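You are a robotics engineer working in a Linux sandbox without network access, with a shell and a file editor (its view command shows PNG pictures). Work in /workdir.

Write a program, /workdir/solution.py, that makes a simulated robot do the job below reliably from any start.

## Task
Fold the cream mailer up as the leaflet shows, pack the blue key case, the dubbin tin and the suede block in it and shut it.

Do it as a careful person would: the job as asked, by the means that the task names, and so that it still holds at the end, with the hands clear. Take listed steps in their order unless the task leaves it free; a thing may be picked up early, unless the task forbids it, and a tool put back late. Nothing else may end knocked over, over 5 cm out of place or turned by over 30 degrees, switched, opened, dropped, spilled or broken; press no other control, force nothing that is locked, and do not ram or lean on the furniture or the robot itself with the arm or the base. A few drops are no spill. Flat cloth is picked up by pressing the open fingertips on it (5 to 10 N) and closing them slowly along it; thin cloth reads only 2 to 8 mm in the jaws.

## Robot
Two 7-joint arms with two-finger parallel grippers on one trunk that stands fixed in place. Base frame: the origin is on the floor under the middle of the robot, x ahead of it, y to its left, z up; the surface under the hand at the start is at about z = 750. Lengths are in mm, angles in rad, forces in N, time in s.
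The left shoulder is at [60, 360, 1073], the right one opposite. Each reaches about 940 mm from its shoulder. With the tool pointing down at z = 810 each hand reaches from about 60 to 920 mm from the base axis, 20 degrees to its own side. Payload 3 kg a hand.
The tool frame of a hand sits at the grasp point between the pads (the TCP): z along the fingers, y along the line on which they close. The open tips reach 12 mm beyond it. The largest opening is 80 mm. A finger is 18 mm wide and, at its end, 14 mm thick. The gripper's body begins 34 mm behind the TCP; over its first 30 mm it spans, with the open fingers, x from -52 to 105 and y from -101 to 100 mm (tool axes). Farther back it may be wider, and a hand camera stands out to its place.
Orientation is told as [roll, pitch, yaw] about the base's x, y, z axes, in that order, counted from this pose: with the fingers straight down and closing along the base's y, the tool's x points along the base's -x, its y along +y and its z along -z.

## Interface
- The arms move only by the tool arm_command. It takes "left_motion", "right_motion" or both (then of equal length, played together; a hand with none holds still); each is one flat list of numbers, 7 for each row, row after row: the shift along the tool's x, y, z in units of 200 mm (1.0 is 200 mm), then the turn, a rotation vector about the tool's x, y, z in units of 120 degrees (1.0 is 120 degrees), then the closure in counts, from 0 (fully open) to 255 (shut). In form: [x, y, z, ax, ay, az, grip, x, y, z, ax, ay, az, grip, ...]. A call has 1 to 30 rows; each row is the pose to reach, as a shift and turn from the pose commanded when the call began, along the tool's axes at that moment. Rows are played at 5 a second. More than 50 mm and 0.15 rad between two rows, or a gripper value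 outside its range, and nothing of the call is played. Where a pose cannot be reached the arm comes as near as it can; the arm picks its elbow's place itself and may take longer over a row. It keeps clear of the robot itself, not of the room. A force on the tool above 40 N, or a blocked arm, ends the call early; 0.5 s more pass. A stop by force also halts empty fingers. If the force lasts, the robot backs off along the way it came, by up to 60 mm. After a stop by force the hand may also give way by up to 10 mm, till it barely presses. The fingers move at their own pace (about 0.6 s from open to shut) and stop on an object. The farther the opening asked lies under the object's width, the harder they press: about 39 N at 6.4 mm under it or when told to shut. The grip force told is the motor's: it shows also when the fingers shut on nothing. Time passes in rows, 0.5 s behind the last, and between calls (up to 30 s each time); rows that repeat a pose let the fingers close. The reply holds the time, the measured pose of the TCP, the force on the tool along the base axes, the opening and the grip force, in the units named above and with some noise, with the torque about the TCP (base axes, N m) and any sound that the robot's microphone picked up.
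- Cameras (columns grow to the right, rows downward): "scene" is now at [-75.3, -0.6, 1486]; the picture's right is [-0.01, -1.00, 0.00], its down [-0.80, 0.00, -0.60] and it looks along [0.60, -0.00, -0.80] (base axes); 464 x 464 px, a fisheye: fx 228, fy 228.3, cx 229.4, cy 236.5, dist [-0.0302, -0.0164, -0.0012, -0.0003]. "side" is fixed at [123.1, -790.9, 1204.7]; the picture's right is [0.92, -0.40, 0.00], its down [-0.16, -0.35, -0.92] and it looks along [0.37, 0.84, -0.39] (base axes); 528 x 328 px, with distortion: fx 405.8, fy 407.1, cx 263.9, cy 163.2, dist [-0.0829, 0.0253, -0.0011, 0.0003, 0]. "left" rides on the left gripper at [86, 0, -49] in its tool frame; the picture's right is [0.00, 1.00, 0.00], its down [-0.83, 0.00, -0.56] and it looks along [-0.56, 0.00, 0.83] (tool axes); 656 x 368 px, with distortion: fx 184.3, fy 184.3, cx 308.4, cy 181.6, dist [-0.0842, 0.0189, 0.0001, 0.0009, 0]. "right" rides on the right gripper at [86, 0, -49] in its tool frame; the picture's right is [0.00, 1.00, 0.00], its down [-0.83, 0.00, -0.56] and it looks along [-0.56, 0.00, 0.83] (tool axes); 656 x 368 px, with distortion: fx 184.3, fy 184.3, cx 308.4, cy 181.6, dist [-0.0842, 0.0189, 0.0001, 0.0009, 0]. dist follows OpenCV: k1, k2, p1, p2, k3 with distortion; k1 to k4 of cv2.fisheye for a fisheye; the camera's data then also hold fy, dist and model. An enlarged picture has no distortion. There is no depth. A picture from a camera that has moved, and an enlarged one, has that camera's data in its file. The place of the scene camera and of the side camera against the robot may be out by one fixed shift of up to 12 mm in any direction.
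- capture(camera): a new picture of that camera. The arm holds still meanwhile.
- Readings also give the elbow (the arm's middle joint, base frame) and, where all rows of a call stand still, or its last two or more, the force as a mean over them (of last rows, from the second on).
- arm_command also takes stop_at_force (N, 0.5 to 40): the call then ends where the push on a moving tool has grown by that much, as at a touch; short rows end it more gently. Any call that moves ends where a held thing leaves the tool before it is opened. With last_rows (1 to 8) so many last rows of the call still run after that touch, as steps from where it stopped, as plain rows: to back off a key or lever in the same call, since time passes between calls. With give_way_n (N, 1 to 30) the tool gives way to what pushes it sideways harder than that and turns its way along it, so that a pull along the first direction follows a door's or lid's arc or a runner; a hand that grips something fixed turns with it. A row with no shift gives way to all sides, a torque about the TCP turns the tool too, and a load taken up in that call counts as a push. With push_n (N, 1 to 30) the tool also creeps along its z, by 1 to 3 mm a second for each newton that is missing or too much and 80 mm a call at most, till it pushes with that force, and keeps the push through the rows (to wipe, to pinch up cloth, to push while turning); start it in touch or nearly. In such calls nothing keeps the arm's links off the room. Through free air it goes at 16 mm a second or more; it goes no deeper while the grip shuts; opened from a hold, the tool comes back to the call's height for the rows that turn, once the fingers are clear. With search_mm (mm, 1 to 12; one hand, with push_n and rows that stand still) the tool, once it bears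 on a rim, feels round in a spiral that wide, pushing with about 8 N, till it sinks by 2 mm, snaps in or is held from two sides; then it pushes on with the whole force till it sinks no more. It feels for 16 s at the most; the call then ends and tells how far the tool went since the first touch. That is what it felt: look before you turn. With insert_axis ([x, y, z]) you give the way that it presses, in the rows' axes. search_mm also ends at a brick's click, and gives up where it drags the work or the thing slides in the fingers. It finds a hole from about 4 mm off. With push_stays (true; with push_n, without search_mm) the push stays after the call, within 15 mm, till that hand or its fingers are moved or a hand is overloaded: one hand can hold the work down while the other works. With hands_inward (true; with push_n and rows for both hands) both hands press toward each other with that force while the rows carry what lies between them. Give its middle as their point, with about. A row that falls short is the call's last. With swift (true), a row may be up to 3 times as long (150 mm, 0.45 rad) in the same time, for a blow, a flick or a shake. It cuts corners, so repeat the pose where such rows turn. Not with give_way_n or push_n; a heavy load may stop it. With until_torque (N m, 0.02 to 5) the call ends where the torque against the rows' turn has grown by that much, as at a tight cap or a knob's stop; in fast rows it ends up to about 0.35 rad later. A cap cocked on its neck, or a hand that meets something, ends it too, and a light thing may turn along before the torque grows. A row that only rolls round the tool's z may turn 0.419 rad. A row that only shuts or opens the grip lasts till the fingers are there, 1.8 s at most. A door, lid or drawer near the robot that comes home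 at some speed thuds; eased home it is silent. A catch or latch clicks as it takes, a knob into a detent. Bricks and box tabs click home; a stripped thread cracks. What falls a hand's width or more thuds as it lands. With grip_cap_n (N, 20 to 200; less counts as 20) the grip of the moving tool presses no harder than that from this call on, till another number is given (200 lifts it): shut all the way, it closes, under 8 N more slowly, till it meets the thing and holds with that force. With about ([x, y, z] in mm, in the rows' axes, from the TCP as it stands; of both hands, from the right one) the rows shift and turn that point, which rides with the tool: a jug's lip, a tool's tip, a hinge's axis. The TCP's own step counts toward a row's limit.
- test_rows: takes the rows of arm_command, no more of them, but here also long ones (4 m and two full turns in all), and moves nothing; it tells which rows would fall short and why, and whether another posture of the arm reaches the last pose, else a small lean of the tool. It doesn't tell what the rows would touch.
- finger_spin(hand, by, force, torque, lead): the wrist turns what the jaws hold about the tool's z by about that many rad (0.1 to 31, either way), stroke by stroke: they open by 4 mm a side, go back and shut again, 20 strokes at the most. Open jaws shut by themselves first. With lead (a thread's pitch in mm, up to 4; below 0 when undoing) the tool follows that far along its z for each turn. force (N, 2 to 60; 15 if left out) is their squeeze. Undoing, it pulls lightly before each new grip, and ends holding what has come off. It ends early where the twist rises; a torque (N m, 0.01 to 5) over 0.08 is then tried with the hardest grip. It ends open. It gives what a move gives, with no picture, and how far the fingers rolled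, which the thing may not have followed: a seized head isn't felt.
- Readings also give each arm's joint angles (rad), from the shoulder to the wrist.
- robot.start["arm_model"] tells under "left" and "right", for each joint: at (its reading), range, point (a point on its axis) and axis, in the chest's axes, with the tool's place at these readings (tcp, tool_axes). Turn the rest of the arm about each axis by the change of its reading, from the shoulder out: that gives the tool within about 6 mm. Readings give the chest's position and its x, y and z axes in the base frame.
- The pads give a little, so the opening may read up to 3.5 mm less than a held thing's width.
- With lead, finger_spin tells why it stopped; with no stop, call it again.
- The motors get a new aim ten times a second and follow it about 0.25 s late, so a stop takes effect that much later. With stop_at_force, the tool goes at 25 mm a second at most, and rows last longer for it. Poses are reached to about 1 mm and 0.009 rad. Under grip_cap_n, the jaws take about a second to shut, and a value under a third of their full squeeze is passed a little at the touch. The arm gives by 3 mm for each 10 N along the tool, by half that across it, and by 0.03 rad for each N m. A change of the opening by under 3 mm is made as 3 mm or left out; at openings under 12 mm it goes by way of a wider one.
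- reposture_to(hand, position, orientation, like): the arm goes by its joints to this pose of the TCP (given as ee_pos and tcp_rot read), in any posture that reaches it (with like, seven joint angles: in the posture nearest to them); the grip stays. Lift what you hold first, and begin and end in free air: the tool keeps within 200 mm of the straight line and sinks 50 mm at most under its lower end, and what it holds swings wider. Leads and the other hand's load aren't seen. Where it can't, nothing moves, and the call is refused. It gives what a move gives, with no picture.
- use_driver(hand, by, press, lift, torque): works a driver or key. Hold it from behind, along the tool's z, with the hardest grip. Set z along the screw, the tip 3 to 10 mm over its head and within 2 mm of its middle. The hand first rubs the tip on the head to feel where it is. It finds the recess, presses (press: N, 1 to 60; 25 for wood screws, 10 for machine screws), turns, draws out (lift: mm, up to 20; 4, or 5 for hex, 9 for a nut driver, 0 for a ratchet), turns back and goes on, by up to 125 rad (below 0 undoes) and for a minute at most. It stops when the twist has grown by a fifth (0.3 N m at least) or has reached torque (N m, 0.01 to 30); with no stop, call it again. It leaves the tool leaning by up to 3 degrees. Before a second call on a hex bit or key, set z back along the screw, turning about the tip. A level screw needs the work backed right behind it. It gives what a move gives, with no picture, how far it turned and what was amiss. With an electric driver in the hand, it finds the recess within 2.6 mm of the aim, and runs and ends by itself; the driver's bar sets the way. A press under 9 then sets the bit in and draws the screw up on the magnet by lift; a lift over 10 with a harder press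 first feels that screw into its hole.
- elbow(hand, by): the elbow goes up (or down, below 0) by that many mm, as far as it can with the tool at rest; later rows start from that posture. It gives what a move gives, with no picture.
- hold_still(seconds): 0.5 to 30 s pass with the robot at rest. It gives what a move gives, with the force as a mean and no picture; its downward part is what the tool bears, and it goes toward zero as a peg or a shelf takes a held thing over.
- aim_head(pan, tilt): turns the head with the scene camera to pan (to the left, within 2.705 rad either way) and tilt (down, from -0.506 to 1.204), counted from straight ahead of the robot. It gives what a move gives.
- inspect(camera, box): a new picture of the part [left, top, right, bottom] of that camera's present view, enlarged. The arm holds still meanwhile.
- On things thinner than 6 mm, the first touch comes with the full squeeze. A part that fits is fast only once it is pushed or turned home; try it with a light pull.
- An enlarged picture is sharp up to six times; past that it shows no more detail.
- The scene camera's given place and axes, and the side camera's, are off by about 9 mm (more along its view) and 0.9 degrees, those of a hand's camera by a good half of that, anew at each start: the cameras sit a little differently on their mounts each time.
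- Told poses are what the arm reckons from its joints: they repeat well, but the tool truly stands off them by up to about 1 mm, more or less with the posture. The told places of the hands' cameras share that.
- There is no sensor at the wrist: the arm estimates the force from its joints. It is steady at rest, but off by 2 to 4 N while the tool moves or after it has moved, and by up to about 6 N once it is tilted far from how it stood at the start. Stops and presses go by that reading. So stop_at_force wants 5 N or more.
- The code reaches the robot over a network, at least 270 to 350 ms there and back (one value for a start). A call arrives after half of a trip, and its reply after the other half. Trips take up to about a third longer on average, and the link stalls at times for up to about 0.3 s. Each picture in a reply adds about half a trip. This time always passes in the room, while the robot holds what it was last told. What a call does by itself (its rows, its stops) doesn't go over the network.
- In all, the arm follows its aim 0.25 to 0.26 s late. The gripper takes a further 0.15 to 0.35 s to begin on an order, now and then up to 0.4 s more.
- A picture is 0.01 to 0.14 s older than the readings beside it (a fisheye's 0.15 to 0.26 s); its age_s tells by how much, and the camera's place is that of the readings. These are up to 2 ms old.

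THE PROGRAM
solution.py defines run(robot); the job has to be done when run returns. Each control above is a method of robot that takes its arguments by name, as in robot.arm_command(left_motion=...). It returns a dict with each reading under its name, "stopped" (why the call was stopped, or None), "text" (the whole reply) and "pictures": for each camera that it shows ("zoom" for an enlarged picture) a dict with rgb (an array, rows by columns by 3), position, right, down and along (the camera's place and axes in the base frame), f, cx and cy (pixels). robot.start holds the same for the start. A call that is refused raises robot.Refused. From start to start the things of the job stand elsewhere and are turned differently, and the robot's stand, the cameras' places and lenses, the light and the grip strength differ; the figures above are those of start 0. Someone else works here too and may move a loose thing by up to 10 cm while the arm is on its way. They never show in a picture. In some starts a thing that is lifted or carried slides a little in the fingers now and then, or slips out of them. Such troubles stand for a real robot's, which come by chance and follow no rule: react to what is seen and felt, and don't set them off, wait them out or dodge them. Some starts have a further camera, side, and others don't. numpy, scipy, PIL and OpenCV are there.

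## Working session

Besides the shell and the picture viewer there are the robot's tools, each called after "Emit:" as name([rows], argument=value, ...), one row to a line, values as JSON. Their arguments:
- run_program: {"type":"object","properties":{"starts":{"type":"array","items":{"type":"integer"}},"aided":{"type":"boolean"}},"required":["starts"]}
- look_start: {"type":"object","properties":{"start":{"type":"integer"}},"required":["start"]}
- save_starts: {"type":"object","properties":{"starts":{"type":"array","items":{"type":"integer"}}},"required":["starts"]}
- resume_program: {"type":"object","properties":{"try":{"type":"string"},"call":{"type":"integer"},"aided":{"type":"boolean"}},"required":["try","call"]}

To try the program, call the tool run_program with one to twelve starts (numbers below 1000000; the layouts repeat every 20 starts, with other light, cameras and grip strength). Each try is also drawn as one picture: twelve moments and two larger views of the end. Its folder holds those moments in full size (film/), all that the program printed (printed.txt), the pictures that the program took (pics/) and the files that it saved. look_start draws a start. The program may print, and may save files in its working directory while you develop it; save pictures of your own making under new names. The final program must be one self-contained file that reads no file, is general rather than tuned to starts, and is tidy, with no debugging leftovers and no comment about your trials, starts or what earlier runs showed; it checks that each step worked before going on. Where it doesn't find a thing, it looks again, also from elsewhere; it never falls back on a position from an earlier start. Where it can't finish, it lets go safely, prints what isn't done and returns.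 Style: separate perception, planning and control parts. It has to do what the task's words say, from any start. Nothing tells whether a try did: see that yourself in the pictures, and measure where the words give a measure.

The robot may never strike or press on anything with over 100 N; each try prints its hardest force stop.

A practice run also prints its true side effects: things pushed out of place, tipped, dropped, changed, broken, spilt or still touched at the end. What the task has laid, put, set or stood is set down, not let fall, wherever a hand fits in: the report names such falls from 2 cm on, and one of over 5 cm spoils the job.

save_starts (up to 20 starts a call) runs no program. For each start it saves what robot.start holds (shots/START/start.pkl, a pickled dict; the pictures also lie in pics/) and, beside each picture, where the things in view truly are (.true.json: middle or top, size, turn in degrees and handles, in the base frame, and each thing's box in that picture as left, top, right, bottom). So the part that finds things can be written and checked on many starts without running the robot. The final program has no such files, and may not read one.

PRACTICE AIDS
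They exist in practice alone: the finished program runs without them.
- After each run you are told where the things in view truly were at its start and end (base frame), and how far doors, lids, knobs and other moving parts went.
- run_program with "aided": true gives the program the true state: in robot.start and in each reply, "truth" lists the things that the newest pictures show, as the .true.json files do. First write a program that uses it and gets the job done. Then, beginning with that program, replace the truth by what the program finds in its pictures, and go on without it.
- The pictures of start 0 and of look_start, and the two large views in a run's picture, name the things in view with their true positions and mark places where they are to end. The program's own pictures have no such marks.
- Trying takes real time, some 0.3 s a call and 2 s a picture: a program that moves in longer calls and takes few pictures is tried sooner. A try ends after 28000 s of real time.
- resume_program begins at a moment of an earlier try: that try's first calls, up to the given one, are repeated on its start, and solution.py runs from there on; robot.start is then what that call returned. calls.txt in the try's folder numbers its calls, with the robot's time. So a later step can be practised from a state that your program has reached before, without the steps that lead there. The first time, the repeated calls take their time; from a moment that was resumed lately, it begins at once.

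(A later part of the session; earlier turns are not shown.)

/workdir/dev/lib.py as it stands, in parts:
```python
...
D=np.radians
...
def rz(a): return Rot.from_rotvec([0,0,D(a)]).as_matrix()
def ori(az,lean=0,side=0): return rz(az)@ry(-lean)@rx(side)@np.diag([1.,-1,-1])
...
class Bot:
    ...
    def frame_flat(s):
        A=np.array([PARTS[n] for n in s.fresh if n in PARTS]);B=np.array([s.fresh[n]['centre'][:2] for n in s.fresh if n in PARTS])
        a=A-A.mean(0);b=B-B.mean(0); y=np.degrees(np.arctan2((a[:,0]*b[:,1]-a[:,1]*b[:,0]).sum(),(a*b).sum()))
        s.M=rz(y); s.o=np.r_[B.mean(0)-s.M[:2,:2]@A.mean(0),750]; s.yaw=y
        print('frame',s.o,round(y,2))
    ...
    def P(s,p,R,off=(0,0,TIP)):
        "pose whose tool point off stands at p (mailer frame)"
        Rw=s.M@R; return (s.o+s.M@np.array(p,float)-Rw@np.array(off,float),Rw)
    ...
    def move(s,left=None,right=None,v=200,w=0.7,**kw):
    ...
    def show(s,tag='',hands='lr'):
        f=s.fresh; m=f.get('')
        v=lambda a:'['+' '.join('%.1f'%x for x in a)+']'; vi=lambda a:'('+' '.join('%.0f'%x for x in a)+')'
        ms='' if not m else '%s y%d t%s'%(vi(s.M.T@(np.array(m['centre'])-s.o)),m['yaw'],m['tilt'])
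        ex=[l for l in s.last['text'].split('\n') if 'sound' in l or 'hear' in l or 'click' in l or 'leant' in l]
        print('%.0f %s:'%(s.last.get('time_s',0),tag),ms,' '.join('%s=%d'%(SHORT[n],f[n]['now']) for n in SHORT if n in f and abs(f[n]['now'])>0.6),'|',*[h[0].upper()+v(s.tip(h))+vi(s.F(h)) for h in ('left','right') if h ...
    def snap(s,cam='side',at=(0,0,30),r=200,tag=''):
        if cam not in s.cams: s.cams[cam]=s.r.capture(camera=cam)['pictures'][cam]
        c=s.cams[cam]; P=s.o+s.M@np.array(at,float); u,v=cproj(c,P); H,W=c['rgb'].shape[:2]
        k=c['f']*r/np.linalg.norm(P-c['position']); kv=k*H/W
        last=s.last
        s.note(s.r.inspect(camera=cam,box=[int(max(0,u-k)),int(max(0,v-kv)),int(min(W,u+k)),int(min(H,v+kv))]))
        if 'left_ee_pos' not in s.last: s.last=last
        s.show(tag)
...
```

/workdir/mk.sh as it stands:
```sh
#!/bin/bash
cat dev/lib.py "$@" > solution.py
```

Emit:
run_program(starts=[17], aided=true)

```text
start 17: the program ran to its end; ended at 117 s after 34 calls; force stops 0; side effects: mailer front is still touched; picture: runs/009_start17/film.png
truly, at the start (base frame, mm): cream mailer middle [403.0, 3.0, 751.0], turned -91.0 degrees; blue key case middle [623.0, 300.0, 758.0], turned -105.0 degrees; cream mailer inside top [407.0, 3.0, 753.0], turned -91.0 degrees; dubbin tin middle [423.0, -266.0, 758.0], turned 6.0 degrees; suede block middle [618.0, -174.0, 758.0], turned -155.0 degrees; cream mailer left back ear middle [490.0, 117.0, 751.0], turned to 0.0 degrees (shut 90.0, open 0.0); cream mailer left inner wall middle [405.0, 194.0, 751.0], turned to 0.0 degrees (shut 90.0, open 0.0); cream mailer left wall top middle [404.0, 161.0, 751.0], turned to 0.0 degrees (shut 90.0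, open 0.0); cream mailer left outer wall middle [404.0, 127.0, 751.0], turned to -0.0 degrees (shut 90.0, open 0.0); cream mailer left lid wing middle [577.0, 105.0, 751.0], turned to 0.0 degrees (shut 90.0, open 0.0); cream mailer back wall middle [490.0, 2.0, 751.0], turned to -0.0 degrees (shut 90.0, open 0.0); cream mailer left front ear middle [318.0, 118.0, 751.0], turned to -0.0 degrees (shut 90.0, open 0.0); cream mailer lid middle [575.0, 1.0, 751.0], turned to -0.0 degrees (shut 90.0, open 0.0); cream mailer tuck flap middle [657.0, 0.0, 751.0], turned to -0.0 degrees (shut 90.0, open 0.0); leaflet middle [775.0, -69.0, 895.0], turned -100.0 degrees; cream mailer front wall middle [316.0, 4.0, 751.0], turned to 0.0 degrees (shut 90.0, open 0.0)
truly, at the end (base frame, mm): cream mailer middle [403.0, 3.0, 752.0], turned -91.0 degrees; blue key case middle [623.0, 300.0, 758.0], turned -105.0 degrees; cream mailer inside top [407.0, 3.0, 753.0], turned -91.0 degrees; dubbin tin middle [423.0, -266.0, 758.0], turned 6.0 degrees; suede block middle [618.0, -174.0, 758.0], turned -155.0 degrees; cream mailer left front ear middle [319.0, 119.0, 752.0], turned to 0.0 degrees (shut 90.0, open 0.0); cream mailer right front ear middle [316.0, -85.0, 776.0], turned to 92.5 degrees (shut 90.0, open 0.0); cream mailer front wall middle [316.0, 4.0, 751.0], turned to 0.0 degrees (shut 90.0, open 0.0); cream mailer right wall top middle [401.0, -155.0, 752.0], turned to -0.0 degrees (shut 90.0, open 0.0); cream mailer right outer wall middle [401.0, -121.0, 752.0], turned to 0.0 degrees (shut 90.0, open 0.0); cream mailer right inner wall middle [400.0, -188.0, 752.0], turned to -0.0 degrees (shut 90.0, open 0.0); cream mailer left outer wall middle [405.0, 127.0,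 752.0], turned to 0.0 degrees (shut 90.0, open 0.0); cream mailer left wall top middle [405.0, 161.0, 752.0], turned to -0.0 degrees (shut 90.0, open 0.0); cream mailer left inner wall middle [406.0, 194.0, 752.0], turned to -0.0 degrees (shut 90.0, open 0.0); cream mailer left back ear middle [490.0, 116.0, 752.0], turned to 0.0 degrees (shut 90.0, open 0.0); cream mailer right back ear middle [487.0, -113.0, 752.0], turned to -0.0 degrees (shut 90.0, open 0.0)
truly, parts that move: cream mailer left back ear turns from 90 (shut) to 0 (open) degrees: 0 at the start, 0 to 0 on the way, 0 at the end; cream mailer left inner wall turns from 90 (shut) to 0 (open) degrees: 0 at the start, 0 to 0 on the way, -0 at the end; cream mailer left wall top turns from 90 (shut) to 0 (open) degrees: 0 at the start, 0 to 0 on the way, -0 at the end; cream mailer left outer wall turns from 90 (shut) to 0 (open) degrees: -0 at the start, -0 to -0 on the way, 0 at the end; cream mailer left lid wing turns from 90 (shut) to 0 (open) degrees: 0 at the start, 0 to 0 on the way, 0 at the end; cream mailer back wall turns from 90 (shut) to 0 (open) degrees: -0 at the start, -0 to -0 on the way, -0 at the end; cream mailer left front ear turns from 90 (shut) to 0 (open) degrees: -0 at the start, -0 to -0 on the way, 0 at the end; cream mailer lid turns from 90 (shut) to 0 (open) degrees: -0 at the start, -0 to -0 on the way, -0 at the end
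0 : (403 3 1) y-91 t0  | L[499.0 184.4 241.7](0 0 0) R[614.5 -319.0 282.0](0 0 0)
frame [402.8   2.8 750. ] -90.61
0 : (-0 0 1) y-91 t0  | L[-182.6 94.2 241.7](0 0 0) R[319.5 215.1 282.0](0 0 0)
8 hold: (1 0 2) y-91 t0  | L[-61.5 -80.7 6.0](-2 -3 14) R[200.3 -82.3 120.3](1 -0 0)
12 in: (1 0 2) y-91 t0  | L[-61.6 -80.7 6.0](-3 -3 14) R[111.7 -85.6 3.2](6 1 -0)
13 arc 20: (-0 0 2) y-91 t0 rf=16 | R[109.0 -85.4 18.7](6 1 -0)
14 arc 30: (-0 0 2) y-91 t0 rf=27 | R[105.5 -85.5 27.0](7 1 2)
16 arc 40: (-0 0 2) y-91 t0 rf=35 | R[101.2 -85.5 33.7](8 1 4)
17 arc 50: (-0 0 2) y-91 t0 rf=45 | R[95.1 -85.7 40.7](8 0 9)
18 rel: (-0 0 2) y-91 t0 rf=18 | R[130.2 -85.4 47.2](-1 1 -1)
26 push 60: (-0 0 2) y-91 t0 rf=61 | R[120.0 -85.4 32.2](2 3 -1)
28 rel: (-0 0 2) y-91 t0 rf=28 | R[144.4 -85.0 7.6](-1 -0 -1)
32 wait: (-0 0 2) y-91 t0 rf=28 |
36 push 90: (-0 0 2) y-91 t0 rf=88 | R[100.6 -85.6 38.7](1 1 -2)
38 rel: (-0 0 2) y-91 t0 rf=43 | R[144.6 -84.8 7.7](-2 2 -1)
42 wait: (-0 0 2) y-91 t0 rf=43 |
47 push 110: (-0 0 2) y-91 t0 rf=108 | R[86.7 -85.7 36.1](0 2 -0)
50 rel: (-0 0 2) y-91 t0 rf=54 | R[144.3 -85.2 7.5](0 2 0)
54 wait: (-0 0 2) y-91 t0 rf=54 |
59 push 130: (-0 0 2) y-91 t0 rf=129 | R[74.2 -85.3 30.2](1 1 1)
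63 rel: (-0 0 2) y-91 t0 rf=66 | R[144.4 -85.1 7.1](-2 2 -0)
66 wait: (-0 0 2) y-91 t0 rf=66 |
73 push 150: (-0 0 2) y-91 t0 rf=149 | R[64.7 -85.0 20.1](-2 2 -0)
77 rel: (-0 0 2) y-91 t0 rf=77 | R[143.7 -85.6 6.9](1 2 0)
80 wait: (-0 0 2) y-91 t0 rf=77 |
89 push 170: (-0 0 2) y-91 t0 rf=172 | R[59.9 -85.4 9.2](0 1 8)
93 rel: (-0 0 2) y-91 t0 rf=92 | R[144.4 -85.3 7.1](-1 2 -0)
96 wait: (-0 0 2) y-91 t0 rf=92 |
117 wait: (-0 0 2) y-91 t0 rf=92 |
```

```bash
cd /workdir; cat > dev/e2.py <<'E'
def run(robot):
    b=Bot(robot); b.snap('scene',r=330); b.o=np.array([402.8,2.8,750]); b.M=rz(-90.61); b.snap('scene',at=(100,-60,0),r=100)
    R=ori(0,0); off=(9,0,12); y=-85
    b.move(right=[b.P((160,y,70),R,off),b.P((75,y,70),R,off),b.P((75,y,38),R,off)])
    for t1 in (60,30,15,3):
        ts=np.arange(100,t1-1,-7.5)
        pts=[b.P((90+40*np.cos(D(t))-1.5*np.sin(D(t)),y,1.5+40*np.sin(D(t))+1.5*np.cos(D(t))),R,off) for t in list(ts)+[t1]]
        b.move(right=pts); b.show('push %d'%t1,'r')
        b.move(right=pts[::-2]+pts[:1]); b.show('rel','r')
    b.move(right=[b.P((75,y,70),R,off),b.P((160,y,70),R,off)])
    R=ori(0,-20); off=(-9,0,12)
    b.move(right=[b.P((130,y,25),R,off)])
    for t1 in (150,165,172,180):
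        ts=list(np.arange(50,t1,10))+[t1]
        pts=[b.P((90+40*np.cos(D(t))+1.5*np.sin(D(t)),y,1.5+40*np.sin(D(t))-1.5*np.cos(D(t))),R,off) for t in ts]
        b.move(right=pts); b.show('push %d'%t1,'r')
        b.move(right=pts[::-1]); b.show('rel','r')
    print(b.last['text'])
E
./mk.sh dev/e2.py
```

```text
(no output)
```

Emit:
resume_program(try="runs/009_start17", call=32, aided=true)

```text
start 17: the program ran to its end; ended at 150 s after 22 calls; force stops 1, the hardest at 40 N; side effects: mailer front is still touched; mailer right front ear is still touched; picture: runs/010_start17/film.png
truly, at the start (base frame, mm): cream mailer middle [403.0, 3.0, 751.0], turned -91.0 degrees; blue key case middle [623.0, 300.0, 758.0], turned -105.0 degrees; cream mailer inside top [407.0, 3.0, 753.0], turned -91.0 degrees; dubbin tin middle [423.0, -266.0, 758.0], turned 6.0 degrees; suede block middle [618.0, -174.0, 758.0], turned -155.0 degrees; cream mailer left back ear middle [490.0, 117.0, 751.0], turned to 0.0 degrees (shut 90.0, open 0.0); cream mailer left inner wall middle [405.0, 194.0, 751.0], turned to 0.0 degrees (shut 90.0, open 0.0); cream mailer left wall top middle [404.0, 161.0, 751.0], turned to 0.0 degrees (shut 90.0, open 0.0); cream mailer left outer wall middle [404.0, 127.0, 751.0], turned to -0.0 degrees (shut 90.0, open 0.0); cream mailer left lid wing middle [577.0, 105.0, 751.0], turned to 0.0 degrees (shut 90.0, open 0.0); cream mailer back wall middle [490.0, 2.0, 751.0], turned to -0.0 degrees (shut 90.0, open 0.0); cream mailer left front ear middle [318.0, 118.0, 751.0], turned to -0.0 degrees (shut 90.0, open 0.0); cream mailer lid middle [575.0, 1.0, 751.0], turned to -0.0 degrees (shut 90.0, open 0.0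); cream mailer tuck flap middle [657.0, 0.0, 751.0], turned to -0.0 degrees (shut 90.0, open 0.0); leaflet middle [775.0, -69.0, 895.0], turned -100.0 degrees; cream mailer front wall middle [316.0, 4.0, 751.0], turned to 0.0 degrees (shut 90.0, open 0.0)
truly, at the end (base frame, mm): cream mailer middle [403.0, 3.0, 752.0], turned -91.0 degrees; blue key case middle [623.0, 300.0, 758.0], turned -105.0 degrees; cream mailer inside top [407.0, 3.0, 753.0], turned -91.0 degrees; dubbin tin middle [423.0, -266.0, 758.0], turned 6.0 degrees; suede block middle [618.0, -174.0, 758.0], turned -155.0 degrees; cream mailer right front ear middle [317.0, -108.0, 763.0], turned to 26.5 degrees (shut 90.0, open 0.0); cream mailer left front ear middle [319.0, 119.0, 752.0], turned to 0.0 degrees (shut 90.0, open 0.0); cream mailer front wall middle [317.0, 4.0, 751.0], turned to 0.0 degrees (shut 90.0, open 0.0); cream mailer right outer wall middle [402.0, -121.0, 752.0], turned to 0.0 degrees (shut 90.0, open 0.0); cream mailer right wall top middle [402.0, -155.0, 752.0], turned to -0.0 degrees (shut 90.0, open 0.0); cream mailer left outer wall middle [405.0, 127.0, 752.0], turned to 0.0 degrees (shut 90.0, open 0.0); cream mailer right inner wall middle [402.0, -188.0, 752.0], turned to -0.0 degrees (shut 90.0, open 0.0); cream mailer left wall top middle [405.0, 161.0, 752.0], turned to -0.0 degrees (shut 90.0, open 0.0); cream mailer left inner wall middle [405.0, 194.0, 752.0], turned to -0.0 degrees (shut 90.0, open 0.0); cream mailer left back ear middle [490.0, 117.0, 752.0], turned to 0.0 degrees (shut 90.0, open 0.0); cream mailer right back ear middle [488.0, -113.0, 752.0], turned to 0.0 degrees (shut 90.0, open 0.0)
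truly, parts that move: cream mailer left back ear turns from 90 (shut) to 0 (open) degrees: 0 at the start, 0 to 0 on the way, 0 at the end; cream mailer left inner wall turns from 90 (shut) to 0 (open) degrees: 0 at the start, 0 to 0 on the way, -0 at the end; cream mailer left wall top turns from 90 (shut) to 0 (open) degrees: 0 at the start, 0 to 0 on the way, -0 at the end; cream mailer left outer wall turns from 90 (shut) to 0 (open) degrees: -0 at the start, -0 to -0 on the way, 0 at the end; cream mailer left lid wing turns from 90 (shut) to 0 (open) degrees: 0 at the start, 0 to 0 on the way, 0 at the end; cream mailer back wall turns from 90 (shut) to 0 (open) degrees: -0 at the start, -0 to -0 on the way, -0 at the end; cream mailer left front ear turns from 90 (shut) to 0 (open) degrees: -0 at the start, -0 to -0 on the way, 0 at the end; cream mailer lid turns from 90 (shut) to 0 (open) degrees: -0 at the start, -0 to -0 on the way, -0 at the end
93 : (403 3 2) y-91 t0 rf=92 | L[323.4 65.3 6.2](-2 3 16) R[316.0 -140.5 7.1](2 1 -0)
93 : (-0 0 2) y-91 t0 rf=92 | L[-61.6 -80.1 6.2](-3 -2 16) R[144.2 -85.3 7.1](-1 2 -0)
99 push 60: (-0 0 2) y-91 t0 rf=58 | R[99.9 -84.9 36.7](0 0 -0)
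101 rel: (-0 0 2) y-91 t0 rf=72 | R[72.5 -85.2 41.0](0 1 1)
104 push 30: (-0 0 2) y-91 t0 rf=28 | R[114.9 -85.6 22.5](-2 2 1)
106 rel: (-0 0 2) y-91 t0 rf=60 | R[72.4 -84.7 40.8](-1 4 -1)
110 push 15: (-0 0 2) y-91 t0 rf=14 | R[119.1 -85.5 13.3](-0 1 1)
112 rel: (-0 0 2) y-91 t0 rf=44 | R[72.8 -85.2 40.4](-1 3 -1)
116 push 3: (-0 0 2) y-91 t0 rf=3 | R[121.0 -84.4 5.3](-1 1 0)
119 rel: (-0 0 2) y-91 t0 rf=32 | R[72.6 -85.2 41.1](1 1 -0)
126 push 150: (-0 0 2) y-91 t0 rf=32 | R[64.8 -85.2 19.9](-1 1 1)
128 rel: (-0 0 2) y-91 t0 rf=26 | R[124.7 -84.6 28.3](-1 1 -0)
132 push 165: (-0 0 2) y-91 t0 rf=32 | R[60.1 -84.9 10.1](-0 3 0)
135 rel: (-0 0 2) y-91 t0 rf=25 | R[125.4 -84.8 27.9](0 1 -0)
139 push 172: (-0 0 2) y-91 t0 rf=32 | R[59.4 -84.8 6.2](-1 2 0)
143 rel: (-0 0 2) y-91 t0 rf=26 | R[125.0 -85.2 28.5](-1 0 0)
  !! right err 6.5 stopped in row 14 (right hand): the force on the tool passed its limit at 40 N (the readings are from after the stop); the commanded pose is now the measured one ['stops so far: 1, the hardest at 40 N', 'stopped in row 14 (right hand): the force on the tool passed its limit at 40 N (the readings are from after the stop); the commanded pose is now the measured one']
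146 push 180: (-0 0 1) y-91 t0 rf=32 | R[59.3 -85.5 6.3](1 2 1)
150 rel: (-0 0 2) y-91 t0 rf=26 | R[125.5 -83.9 28.6](-0 1 -1)
time_s: 150.2
left_ee_pos: [323.5, 69.5, 767.8]
left_tcp_rot: [0.0, -0.349, -1.581]
left_contact_force: [-1.0, 1.9, 1.2]
left_wrist_torque: [0.02, -0.25, 0.05]
left_grip_width: 0.0
left_finger_force: 18.0
left_joint angles: [0.569, 0.48, -0.091, 2.658, -1.148, -0.386, 0.059]
left_elbow: [248.0, 248.0, 1315.2]
right_ee_pos: [317.5, -125.8, 789.9]
right_tcp_rot: [0.0, -0.344, 1.562]
right_contact_force: [1.3, 0.3, -1.0]
right_wrist_torque: [-0.02, 0.17, 0.03]
right_grip_width: 0.0
right_finger_force: 0.0
right_joint angles: [0.152, 0.272, 0.672, 2.697, 1.82, 0.073, -2.59]
right_elbow: [198.0, -286.9, 1359.9]
right joints allow a turn about the tool's z of: [5.934, -1.047]
chest position: [-0.1, -0.0, 1072.8]
chest axes: [[1.0, 0.0, 0.0001], [0.0, 1.0, 0.0], [-0.0001, 0.0, 1.0]]
head pan, tilt: [0.318, 0.534]
stops so far: 1, the hardest at 40 N
```

```bash
cd /workdir; cat > dev/ops.py <<'E'
def hp(H,az,r,t,n=0,dz=0):
    "point at radius r, fold angle t, n off the outer face, about hinge H with outward azimuth az"
    u=np.array([np.cos(D(az)),np.sin(D(az)),0]); c,s=np.cos(D(t)),np.sin(D(t))
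    return np.array([H[0],H[1],1.5])+u*(r*c+n*s)+np.array([0,0,r*s-n*c+dz])
def edge_lift(b,h,H,az,L,camaz,t1=50,w=60,pre=2.5):
    sg=1 if (camaz-az)%360==270 else -1      # tool y points inward for sg=1
    R=ori(camaz,0,-4*sg); off=(0,-sg*w/2,12)
    p=lambda r,z: b.P(hp(H,az,r,0,0,z-1.5),R,off)
    b.move(**{h:[p(L+10,90)+(w,),p(L+8,15)]})
    b.move(**{h:[p(L+6,3),p(L+5,1.2),p(L-pre,1.2)]},v=40); b.show('in',h[0])
    b.move(**{h:[b.P(hp(H,az,L-pre+max(0,t-25)/20,t,1.5,1.2-t/30),R,off) for t in np.arange(4,t1+1,4)]}); b.show('lift',h[0])
    b.move(**{h:[p(L+15,L*np.sin(D(t1)))]}); b.show('rel',h[0])
    return sg
E
cat > dev/e3.py <<'E'
def run(robot):
    b=Bot(robot); b.snap('scene',r=330); b.frame_flat(); b.snap('scene',at=(50,-60,0),r=100)
    RL=ori(180,-8)
    b.move(left=[b.P((-190,0,120),ori(-150))+(60,),b.P((-190,0,60),RL),b.P((-190,0,8),RL,(9,0,12))],right=[b.P((100,-100,150),ori(-30))])
    b.move(left=[b.P((-190,0,-1.5),RL,(9,0,12))],v=30); b.show('hold')
    H=(40,-56.5)
    sg=edge_lift(b,'right',H,-90,61,0)
    def push(t):
        R=ori(0,0,-sg*np.interp(t,[15,60,120],[22,15,0]))
        return b.P(hp(H,-90,np.interp(t,[15,40,80],[62,52,48]),t,1.5,-np.interp(t,[15,50],[8,0])),R,(0,sg*14,12))
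    b.move(right=[b.P(hp(H,-90,80,30),push(15)[1].copy() if 0 else ori(0,0,-sg*22),(0,sg*14,12))+(0,),0,0,b.P(hp(H,-90,72,0,0,7),ori(0,0,-sg*22),(0,sg*14,12))])
    t0=10
    for t1 in (45,90,135,165,175):
        b.move(right=[push(t) for t in np.arange(t0+5,t1+1,5)]); t0=t1; b.show('push %d'%t1,'r')
    b.move(right=[push(t) for t in np.arange(165,70,-10)]); b.show('rel','r')
    R=ori(0)
    b.move(right=[b.P((40,-90,90),R),b.P((125,-35,90),R),b.P((125,-35,30),R)]); b.snap('scene',at=(50,-60,0),r=150)
    for t1 in (-15,-30,-50,-70):
        pt=lambda t: b.P((90+35*np.cos(D(t))-16*np.sin(D(t)),-56.5+35*np.sin(D(t))+16*np.cos(D(t)),30),ori(t))
        b.move(right=[pt(t) for t in np.linspace(0,t1,6)]); b.show('back %d'%t1,'r')
        b.move(right=[pt(10)]); b.show('rel','r')
E
./mk.sh dev/ops.py dev/e3.py
```

```text
(no output)
```

Emit:
run_program(starts=[8], aided=true)

```text
start 8: the program ran to its end; ended at 51 s after 25 calls; force stops 2, the hardest at 40 N; side effects: mailer left inner is still touched; picture: runs/011_start8/film.png
truly, at the start (base frame, mm): cream mailer middle [489.0, 45.0, 751.0], turned -97.0 degrees; blue key case middle [472.0, 361.0, 758.0], turned 169.0 degrees; cream mailer inside top [493.0, 45.0, 753.0], turned -97.0 degrees; dubbin tin middle [385.0, -218.0, 758.0], turned -51.0 degrees; suede block middle [678.0, -237.0, 758.0], turned -14.0 degrees; cream mailer left wall top middle [507.0, 202.0, 751.0], turned to 0.0 degrees (shut 90.0, open 0.0); cream mailer left outer wall middle [503.0, 168.0, 751.0], turned to -0.0 degrees (shut 90.0, open 0.0); cream mailer left inner wall middle [511.0, 235.0, 751.0], turned to 0.0 degrees (shut 90.0, open 0.0); cream mailer left back ear middle [587.0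, 149.0, 751.0], turned to 0.0 degrees (shut 90.0, open 0.0); cream mailer left front ear middle [417.0, 169.0, 751.0], turned to -0.0 degrees (shut 90.0, open 0.0); cream mailer back wall middle [576.0, 35.0, 751.0], turned to -0.0 degrees (shut 90.0, open 0.0); cream mailer left lid wing middle [673.0, 129.0, 751.0], turned to 0.0 degrees (shut 90.0, open 0.0); cream mailer front wall middle [403.0, 55.0, 751.0], turned to 0.0 degrees (shut 90.0, open 0.0); cream mailer right inner wall middle [467.0, -145.0, 751.0], turned to 0.0 degrees (shut 90.0, open 0.0); cream mailer lid middle [660.0, 25.0, 751.0], turned to -0.0 degrees (shut 90.0, open 0.0); cream mailer right wall top middle [471.0, -112.0, 751.0], turned to 0.0 degrees (shut 90.0, open 0.0)
truly, at the end (base frame, mm): cream mailer middle [491.0, 46.0, 752.0], turned -96.0 degrees; blue key case middle [472.0, 361.0, 758.0], turned 169.0 degrees; cream mailer inside top [495.0, 45.0, 753.0], turned -96.0 degrees; dubbin tin middle [385.0, -218.0, 758.0], turned -51.0 degrees; suede block middle [678.0, -237.0, 758.0], turned -14.0 degrees; cream mailer left inner wall middle [512.0, 236.0, 751.0], turned to 0.0 degrees (shut 90.0, open 0.0); cream mailer left wall top middle [509.0, 203.0, 751.0], turned to -0.0 degrees (shut 90.0, open 0.0); cream mailer right outer wall middle [477.0, -77.0, 752.0], turned to 0.0 degrees (shut 90.0, open 0.0); cream mailer left outer wall middle [505.0, 169.0, 752.0], turned to -0.0 degrees (shut 90.0, open 0.0); cream mailer right front ear middle [393.0, -59.0, 752.0], turned to 0.0 degrees (shut 90.0, open 0.0); cream mailer right wall top middle [473.0, -111.0, 752.0], turned to -0.0 degrees (shut 90.0, open 0.0); cream mailer right inner wall middle [470.0, -144.0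, 752.0], turned to -0.0 degrees (shut 90.0, open 0.0); cream mailer left front ear middle [419.0, 170.0, 752.0], turned to -0.0 degrees (shut 90.0, open 0.0); cream mailer left back ear middle [589.0, 150.0, 752.0], turned to 0.0 degrees (shut 90.0, open 0.0); cream mailer right back ear middle [563.0, -78.0, 752.0], turned to 0.0 degrees (shut 90.0, open 0.0); cream mailer front wall middle [405.0, 56.0, 752.0], turned to 0.7 degrees (shut 90.0, open 0.0)
truly, parts that move: cream mailer left wall top turns from 90 (shut) to 0 (open) degrees: 0 at the start, -0.2 to 0 on the way, -0 at the end; cream mailer left outer wall turns from 90 (shut) to 0 (open) degrees: -0 at the start, -0 to -0 on the way, -0 at the end; cream mailer left inner wall turns from 90 (shut) to 0 (open) degrees: 0 at the start, 0 to 0.3 on the way, 0 at the end; cream mailer left back ear turns from 90 (shut) to 0 (open) degrees: 0 at the start, 0 to 0 on the way, 0 at the end; cream mailer left front ear turns from 90 (shut) to 0 (open) degrees: -0 at the start, -0 to -0 on the way, -0 at the end; cream mailer back wall turns from 90 (shut) to 0 (open) degrees: -0 at the start, -0 to -0 on the way, -0 at the end; cream mailer left lid wing turns from 90 (shut) to 0 (open) degrees: 0 at the start, 0 to 0.1 on the way, 0.1 at the end; cream mailer front wall turns from 90 (shut) to 0 (open) degrees: 0 at the start, 0 to 0.8 on the way, 0.7 at the end
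0 : (489 45 1) y-97 t0  | L[522.6 188.1 287.5](0 0 0) R[518.6 -262.8 322.1](0 0 0)
frame [489.   44.9 750. ] -96.58
0 : (-0 -0 1) y-97 t0  | L[-146.1 16.9 287.5](0 0 0) R[302.3 64.7 322.1](0 0 0)
6 hold: (-0 -0 2) y-97 t0  | L[-181.4 -0.3 3.9](-2 -3 11) R[99.9 -100.0 149.7](-0 -0 -0)
10 in: (-0 2 2) y-96 t0  | R[40.1 -85.3 3.3](-0 -3 1)
13 lift: (-0 2 2) y-96 t0 F=0 | R[39.5 -67.3 46.4](-1 -1 -2)
14 rel: (-0 2 2) y-96 t0 F=0 | R[40.1 -101.9 49.5](-0 1 -0)
  !! right err 3.4 stopped in row 6 (right hand): the force on the tool passed its limit at 40 N (the readings are from after the stop); the commanded pose is now the measured one ['stops so far: 1, the hardest at 40 N', 'stopped in row 6 (right hand): the force on the tool passed its limit at 40 N (the readings are from after the stop); the commanded pose is now the measured one']
  !! right err 39.9 stopped in row 3 (right hand): the force on the tool passed its limit at 40 N (the readings are from after the stop); the commanded pose is now the measured one ['stops so far: 2, the hardest at 40 N', 'stopped in row 3 (right hand): the force on the tool passed its limit at 40 N (the readings are from after the stop); the commanded pose is now the measured one']
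17 push 45: (-0 2 2) y-96 t0 F=0 | R[40.4 -136.2 5.4](0 0 0)
20 push 90: (-0 2 2) y-96 t0 F=0 | R[40.4 -71.9 47.7](-0 -0 -1)
23 push 135: (-0 2 2) y-96 t0 F=0 | R[39.5 -37.3 36.7](-1 -0 2)
25 push 165: (-0 2 2) y-96 t0 F=0 | R[39.8 -24.5 16.0](-1 1 2)
26 push 175: (-0 2 2) y-96 t0 F=0 | R[39.2 -22.8 8.2](-1 0 1)
29 rel: (-0 2 2) y-96 t0 F=0 | R[39.9 -83.8 45.2](-1 2 -0)
31 : (-1 2 2) y-96 t0 F=0 | L[-181.2 0.2 4.2](-0 -1 1) R[124.2 -34.8 30.1](-0 1 0)
33 back -15: (-1 2 2) y-96 t0 F=0 | R[127.9 -49.8 29.9](-1 2 0)
35 rel: (-1 2 2) y-96 t0 F=0 | R[121.4 -34.6 30.4](1 -0 -0)
37 back -30: (-1 2 2) y-96 t0 F=0 | R[127.5 -59.2 30.5](-1 1 -1)
39 rel: (-1 2 1) y-96 t0 F=0 | R[121.7 -33.9 30.0](0 -1 -1)
42 back -50: (-1 2 2) y-96 t0 F=0 | R[124.5 -72.2 30.5](0 1 -0)
45 rel: (-1 2 2) y-96 t0 F=0 | R[121.5 -33.6 30.2](-0 0 -1)
48 back -70: (-1 2 2) y-96 t0 F=0 | R[116.8 -83.3 30.5](-0 2 -0)
51 rel: (-1 2 2) y-96 t0 F=0 | R[121.0 -34.0 30.1](-0 -0 0)
```

```bash
cd /workdir; cat > dev/ops.py <<'E'
def hp(H,az,r,t,n=0,dz=0):
    "point at radius r, fold angle t, n off the outer face, about hinge H with outward azimuth az"
    u=np.array([np.cos(D(az)),np.sin(D(az)),0]); c,s=np.cos(D(t)),np.sin(D(t))
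    return np.array([H[0],H[1],1.5])+u*(r*c+n*s)+np.array([0,0,r*s-n*c+dz])
class Pad:
    def __init__(s,b,h,H,az,L,camaz,w=56):
        s.b,s.h,s.H,s.az,s.L,s.camaz,s.w=b,h,H,az,L,camaz,w
        s.sg=1 if (camaz-az)%360==270 else -1
    def at(s,p,lean=4): return s.b.P(p,ori(s.camaz,0,-lean*s.sg),(0,-s.sg*s.w/2,12))
    def flat(s,r,z,lean=4): return s.at(hp(s.H,s.az,r,0,0,z-1.5),lean)
    def mv(s,w,tag,**k): s.b.move(**{s.h:w},**k); s.b.show(tag,s.h[0])
    def lift(s,pre,t1=36):
        L=s.L
        s.b.move(**{s.h:[s.flat(L+10,80)+(s.w,),s.flat(L+8,12)]})
        s.mv([s.flat(L+6,3),s.flat(L+5,1.2),s.flat(L-pre,1.2)],'in',v=40)
        s.mv([s.at(hp(s.H,s.az,L-pre,t,0,-.3-t/30)) for t in np.arange(4,t1+1,4)],'lift')
        s.mv([s.flat(L+6,L*np.sin(D(t1))-4),s.flat(L+8,2)],'rel')
    def push(s,t,pre=3):
        L=s.L
        if t<=70: return s.at(hp(s.H,s.az,L-pre*min(1,(80-t)/30),t,1.5,-10))
        return s.at(hp(s.H,s.az,L-11,t,1.5),np.interp(t,[70,120],[4,0]))
def hold(b,h,p,az,lean=-8,w=70,depth=4):
    R=ori(az,lean); off=(9 if lean<0 else -9,0,12)
    b.move(**{h:[b.P((*p,70),R)+(w,),b.P((*p,8),R,off)]})
    b.move(**{h:[b.P((*p,3-depth),R,off)]},v=30); b.show('hold',h[0])
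E
cat > dev/e3.py <<'E'
def run(robot):
    b=Bot(robot); b.snap('scene',r=330); b.frame_flat(); b.snap('scene',at=(50,-60,0),r=100)
    b.move(left=[b.P((-190,0,120),ori(-150))],right=[b.P((100,-100,150),ori(-30))])
    hold(b,'left',(-175,0),180,depth=6.5)
    P=Pad(b,'right',(30,-56.5),-90,60.3,0)
    P.lift(7)
    P.mv([P.push(t) for t in np.arange(12,41,4)],'p40')
    P.mv([P.push(t) for t in np.arange(45,71,5)],'p70')
    P.mv([P.push(t) for t in np.arange(90,136,5)],'p135')
    P.mv([P.push(t) for t in np.arange(140,176,5)],'p175')
    P.mv([P.push(t) for t in np.arange(165,74,-10)]+[P.flat(20,75)],'rel')
    R=ori(0)
    b.move(right=[b.P((40,-90,90),R)+(0,),b.P((125,-35,90),R),b.P((125,-35,30),R)]); b.snap('scene',at=(50,-60,0),r=150)
    for t1 in (-15,-30,-50,-70):
        pt=lambda t: b.P((90+35*np.cos(D(t))-16*np.sin(D(t)),-56.5+35*np.sin(D(t))+16*np.cos(D(t)),30),ori(t))
        b.move(right=[pt(t) for t in np.linspace(0,t1,6)]); b.show('back %d'%t1,'r')
        b.move(right=[pt(10)]); b.show('rel','r')
E
./mk.sh dev/ops.py dev/e3.py
```

```text
(no output)
```

Emit:
run_program(starts=[8], aided=true)

```text
start 8: the program ran to its end; ended at 49 s after 24 calls; force stops 0; side effects: mailer left inner is still touched; picture: runs/012_start8/film.png
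truly, at the start (base frame, mm): cream mailer middle [489.0, 45.0, 751.0], turned -97.0 degrees; blue key case middle [472.0, 361.0, 758.0], turned 169.0 degrees; cream mailer inside top [493.0, 45.0, 753.0], turned -97.0 degrees; dubbin tin middle [385.0, -218.0, 758.0], turned -51.0 degrees; suede block middle [678.0, -237.0, 758.0], turned -14.0 degrees; cream mailer left wall top middle [507.0, 202.0, 751.0], turned to 0.0 degrees (shut 90.0, open 0.0); cream mailer left outer wall middle [503.0, 168.0, 751.0], turned to -0.0 degrees (shut 90.0, open 0.0); cream mailer left inner wall middle [511.0, 235.0, 751.0], turned to 0.0 degrees (shut 90.0, open 0.0); cream mailer left back ear middle [587.0, 149.0, 751.0], turned to 0.0 degrees (shut 90.0, open 0.0); cream mailer left front ear middle [417.0, 169.0, 751.0], turned to -0.0 degrees (shut 90.0, open 0.0); cream mailer back wall middle [576.0, 35.0, 751.0], turned to -0.0 degrees (shut 90.0, open 0.0); cream mailer left lid wing middle [673.0, 129.0, 751.0], turned to 0.0 degrees (shut 90.0, open 0.0); cream mailer front wall middle [403.0, 55.0, 751.0], turned to 0.0 degrees (shut 90.0, open 0.0); cream mailer right inner wall middle [467.0, -145.0, 751.0], turned to 0.0 degrees (shut 90.0, open 0.0); cream mailer lid middle [660.0, 25.0, 751.0], turned to -0.0 degrees (shut 90.0, open 0.0); cream mailer right wall top middle [471.0, -112.0, 751.0], turned to 0.0 degrees (shut 90.0, open 0.0)
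truly, at the end (base frame, mm): cream mailer middle [495.0, 45.0, 752.0], turned -95.0 degrees; blue key case middle [472.0, 361.0, 758.0], turned 169.0 degrees; cream mailer inside top [499.0, 45.0, 753.0], turned -95.0 degrees; dubbin tin middle [385.0, -218.0, 758.0], turned -51.0 degrees; suede block middle [678.0, -237.0, 758.0], turned -14.0 degrees; cream mailer left wall top middle [510.0, 203.0, 751.0], turned to -0.5 degrees (shut 90.0, open 0.0); cream mailer left inner wall middle [513.0, 236.0, 751.0], turned to 0.6 degrees (shut 90.0, open 0.0); cream mailer left outer wall middle [507.0, 169.0, 752.0], turned to -0.0 degrees (shut 90.0, open 0.0); cream mailer right outer wall middle [484.0, -78.0, 752.0], turned to -0.0 degrees (shut 90.0, open 0.0); cream mailer right front ear middle [399.0, -61.0, 752.0], turned to -0.0 degrees (shut 90.0, open 0.0); cream mailer right wall top middle [481.0, -112.0, 752.0], turned to 0.0 degrees (shut 90.0, open 0.0); cream mailer right inner wall middle [478.0, -145.0, 752.0], turned to 0.0 degrees (shut 90.0, open 0.0); cream mailer left back ear middle [591.0, 152.0, 752.0], turned to 0.1 degrees (shut 90.0, open 0.0); cream mailer left front ear middle [420.0, 168.0, 752.0], turned to 0.0 degrees (shut 90.0, open 0.0); cream mailer right back ear middle [570.0, -77.0, 752.0], turned to -0.0 degrees (shut 90.0, open 0.0); cream mailer front wall middle [409.0, 53.0, 752.0], turned to 1.2 degrees (shut 90.0, open 0.0)
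truly, parts that move: cream mailer left wall top turns from 90 (shut) to 0 (open) degrees: 0 at the start, -0.6 to 0 on the way, -0.5 at the end; cream mailer left outer wall turns from 90 (shut) to 0 (open) degrees: -0 at the start, -0 to -0 on the way, -0 at the end; cream mailer left inner wall turns from 90 (shut) to 0 (open) degrees: 0 at the start, 0 to 0.6 on the way, 0.6 at the end; cream mailer left back ear turns from 90 (shut) to 0 (open) degrees: 0 at the start, 0 to 0.1 on the way, 0.1 at the end; cream mailer left front ear turns from 90 (shut) to 0 (open) degrees: -0 at the start, -0 to -0 on the way, 0 at the end; cream mailer back wall turns from 90 (shut) to 0 (open) degrees: -0 at the start, -0 to -0 on the way, -0 at the end; cream mailer left lid wing turns from 90 (shut) to 0 (open) degrees: 0 at the start, 0 to 1 on the way, 1 at the end; cream mailer front wall turns from 90 (shut) to 0 (open) degrees: 0 at the start, 0 to 1.2 on the way, 1.2 at the end
0 : (489 45 1) y-97 t0  | L[522.6 188.1 287.5](0 0 0) R[518.6 -262.8 322.1](0 0 0)
frame [489.   44.9 750. ] -96.58
0 : (-0 -0 1) y-97 t0  | L[-146.1 16.9 287.5](0 0 0) R[302.3 64.7 322.1](0 0 0)
7 hold: (-0 -0 2) y-97 t0  | L[-165.8 0.3 3.6](1 -3 15)
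10 in: (-1 4 2) y-96 t0  | R[30.5 -84.6 3.1](1 -8 1)
13 lift: (-1 6 2) y-95 t0 F=1 lW=1 | R[30.5 -70.9 33.9](0 0 -2)
14 rel: (-1 6 2) y-95 t0 F=1 lW=1 | R[29.5 -96.8 4.5](1 1 1)
17 p40: (-1 6 2) y-95 t0 F=1 lW=1 | R[30.0 -73.2 29.0](-1 1 -2)
19 p70: (-1 6 2) y-95 t0 F=1 | R[29.7 -50.3 48.8](0 0 -1)
22 p135: (-1 6 2) y-95 t0 F=1 | R[30.3 5.6 37.3](-1 1 1)
24 p175: (-1 6 2) y-95 t0 F=1 | R[29.8 20.3 7.4](0 2 2)
27 rel: (-1 6 2) y-95 t0 F=1 lW=1 | R[30.3 -48.7 76.5](-0 1 -3)
29 : (-1 6 2) y-95 t0 F=1 | L[-166.0 1.9 3.9](3 2 11) R[125.4 -34.5 29.7](-1 1 1)
32 back -15: (-1 6 2) y-95 t0 F=1 | R[128.0 -50.0 30.2](-2 3 -0)
33 rel: (-1 6 2) y-95 t0 F=1 | R[121.5 -34.5 30.0](0 -1 0)
36 back -30: (-1 6 2) y-95 t0 F=1 | R[128.3 -60.1 30.0](-0 2 -0)
38 rel: (-1 6 2) y-95 t0 F=1 | R[121.6 -34.7 30.1](0 -0 -1)
41 back -50: (-1 6 2) y-95 t0 F=1 | R[124.7 -72.9 30.2](-0 2 -1)
43 rel: (-1 6 2) y-95 t0 F=1 | R[122.0 -33.9 30.5](-0 0 0)
46 back -70: (-1 6 2) y-95 t0 F=1 | R[116.9 -83.4 30.4](0 2 -0)
49 rel: (-1 6 2) y-95 t0 F=1 | R[121.7 -34.8 30.4](-1 -0 0)
```

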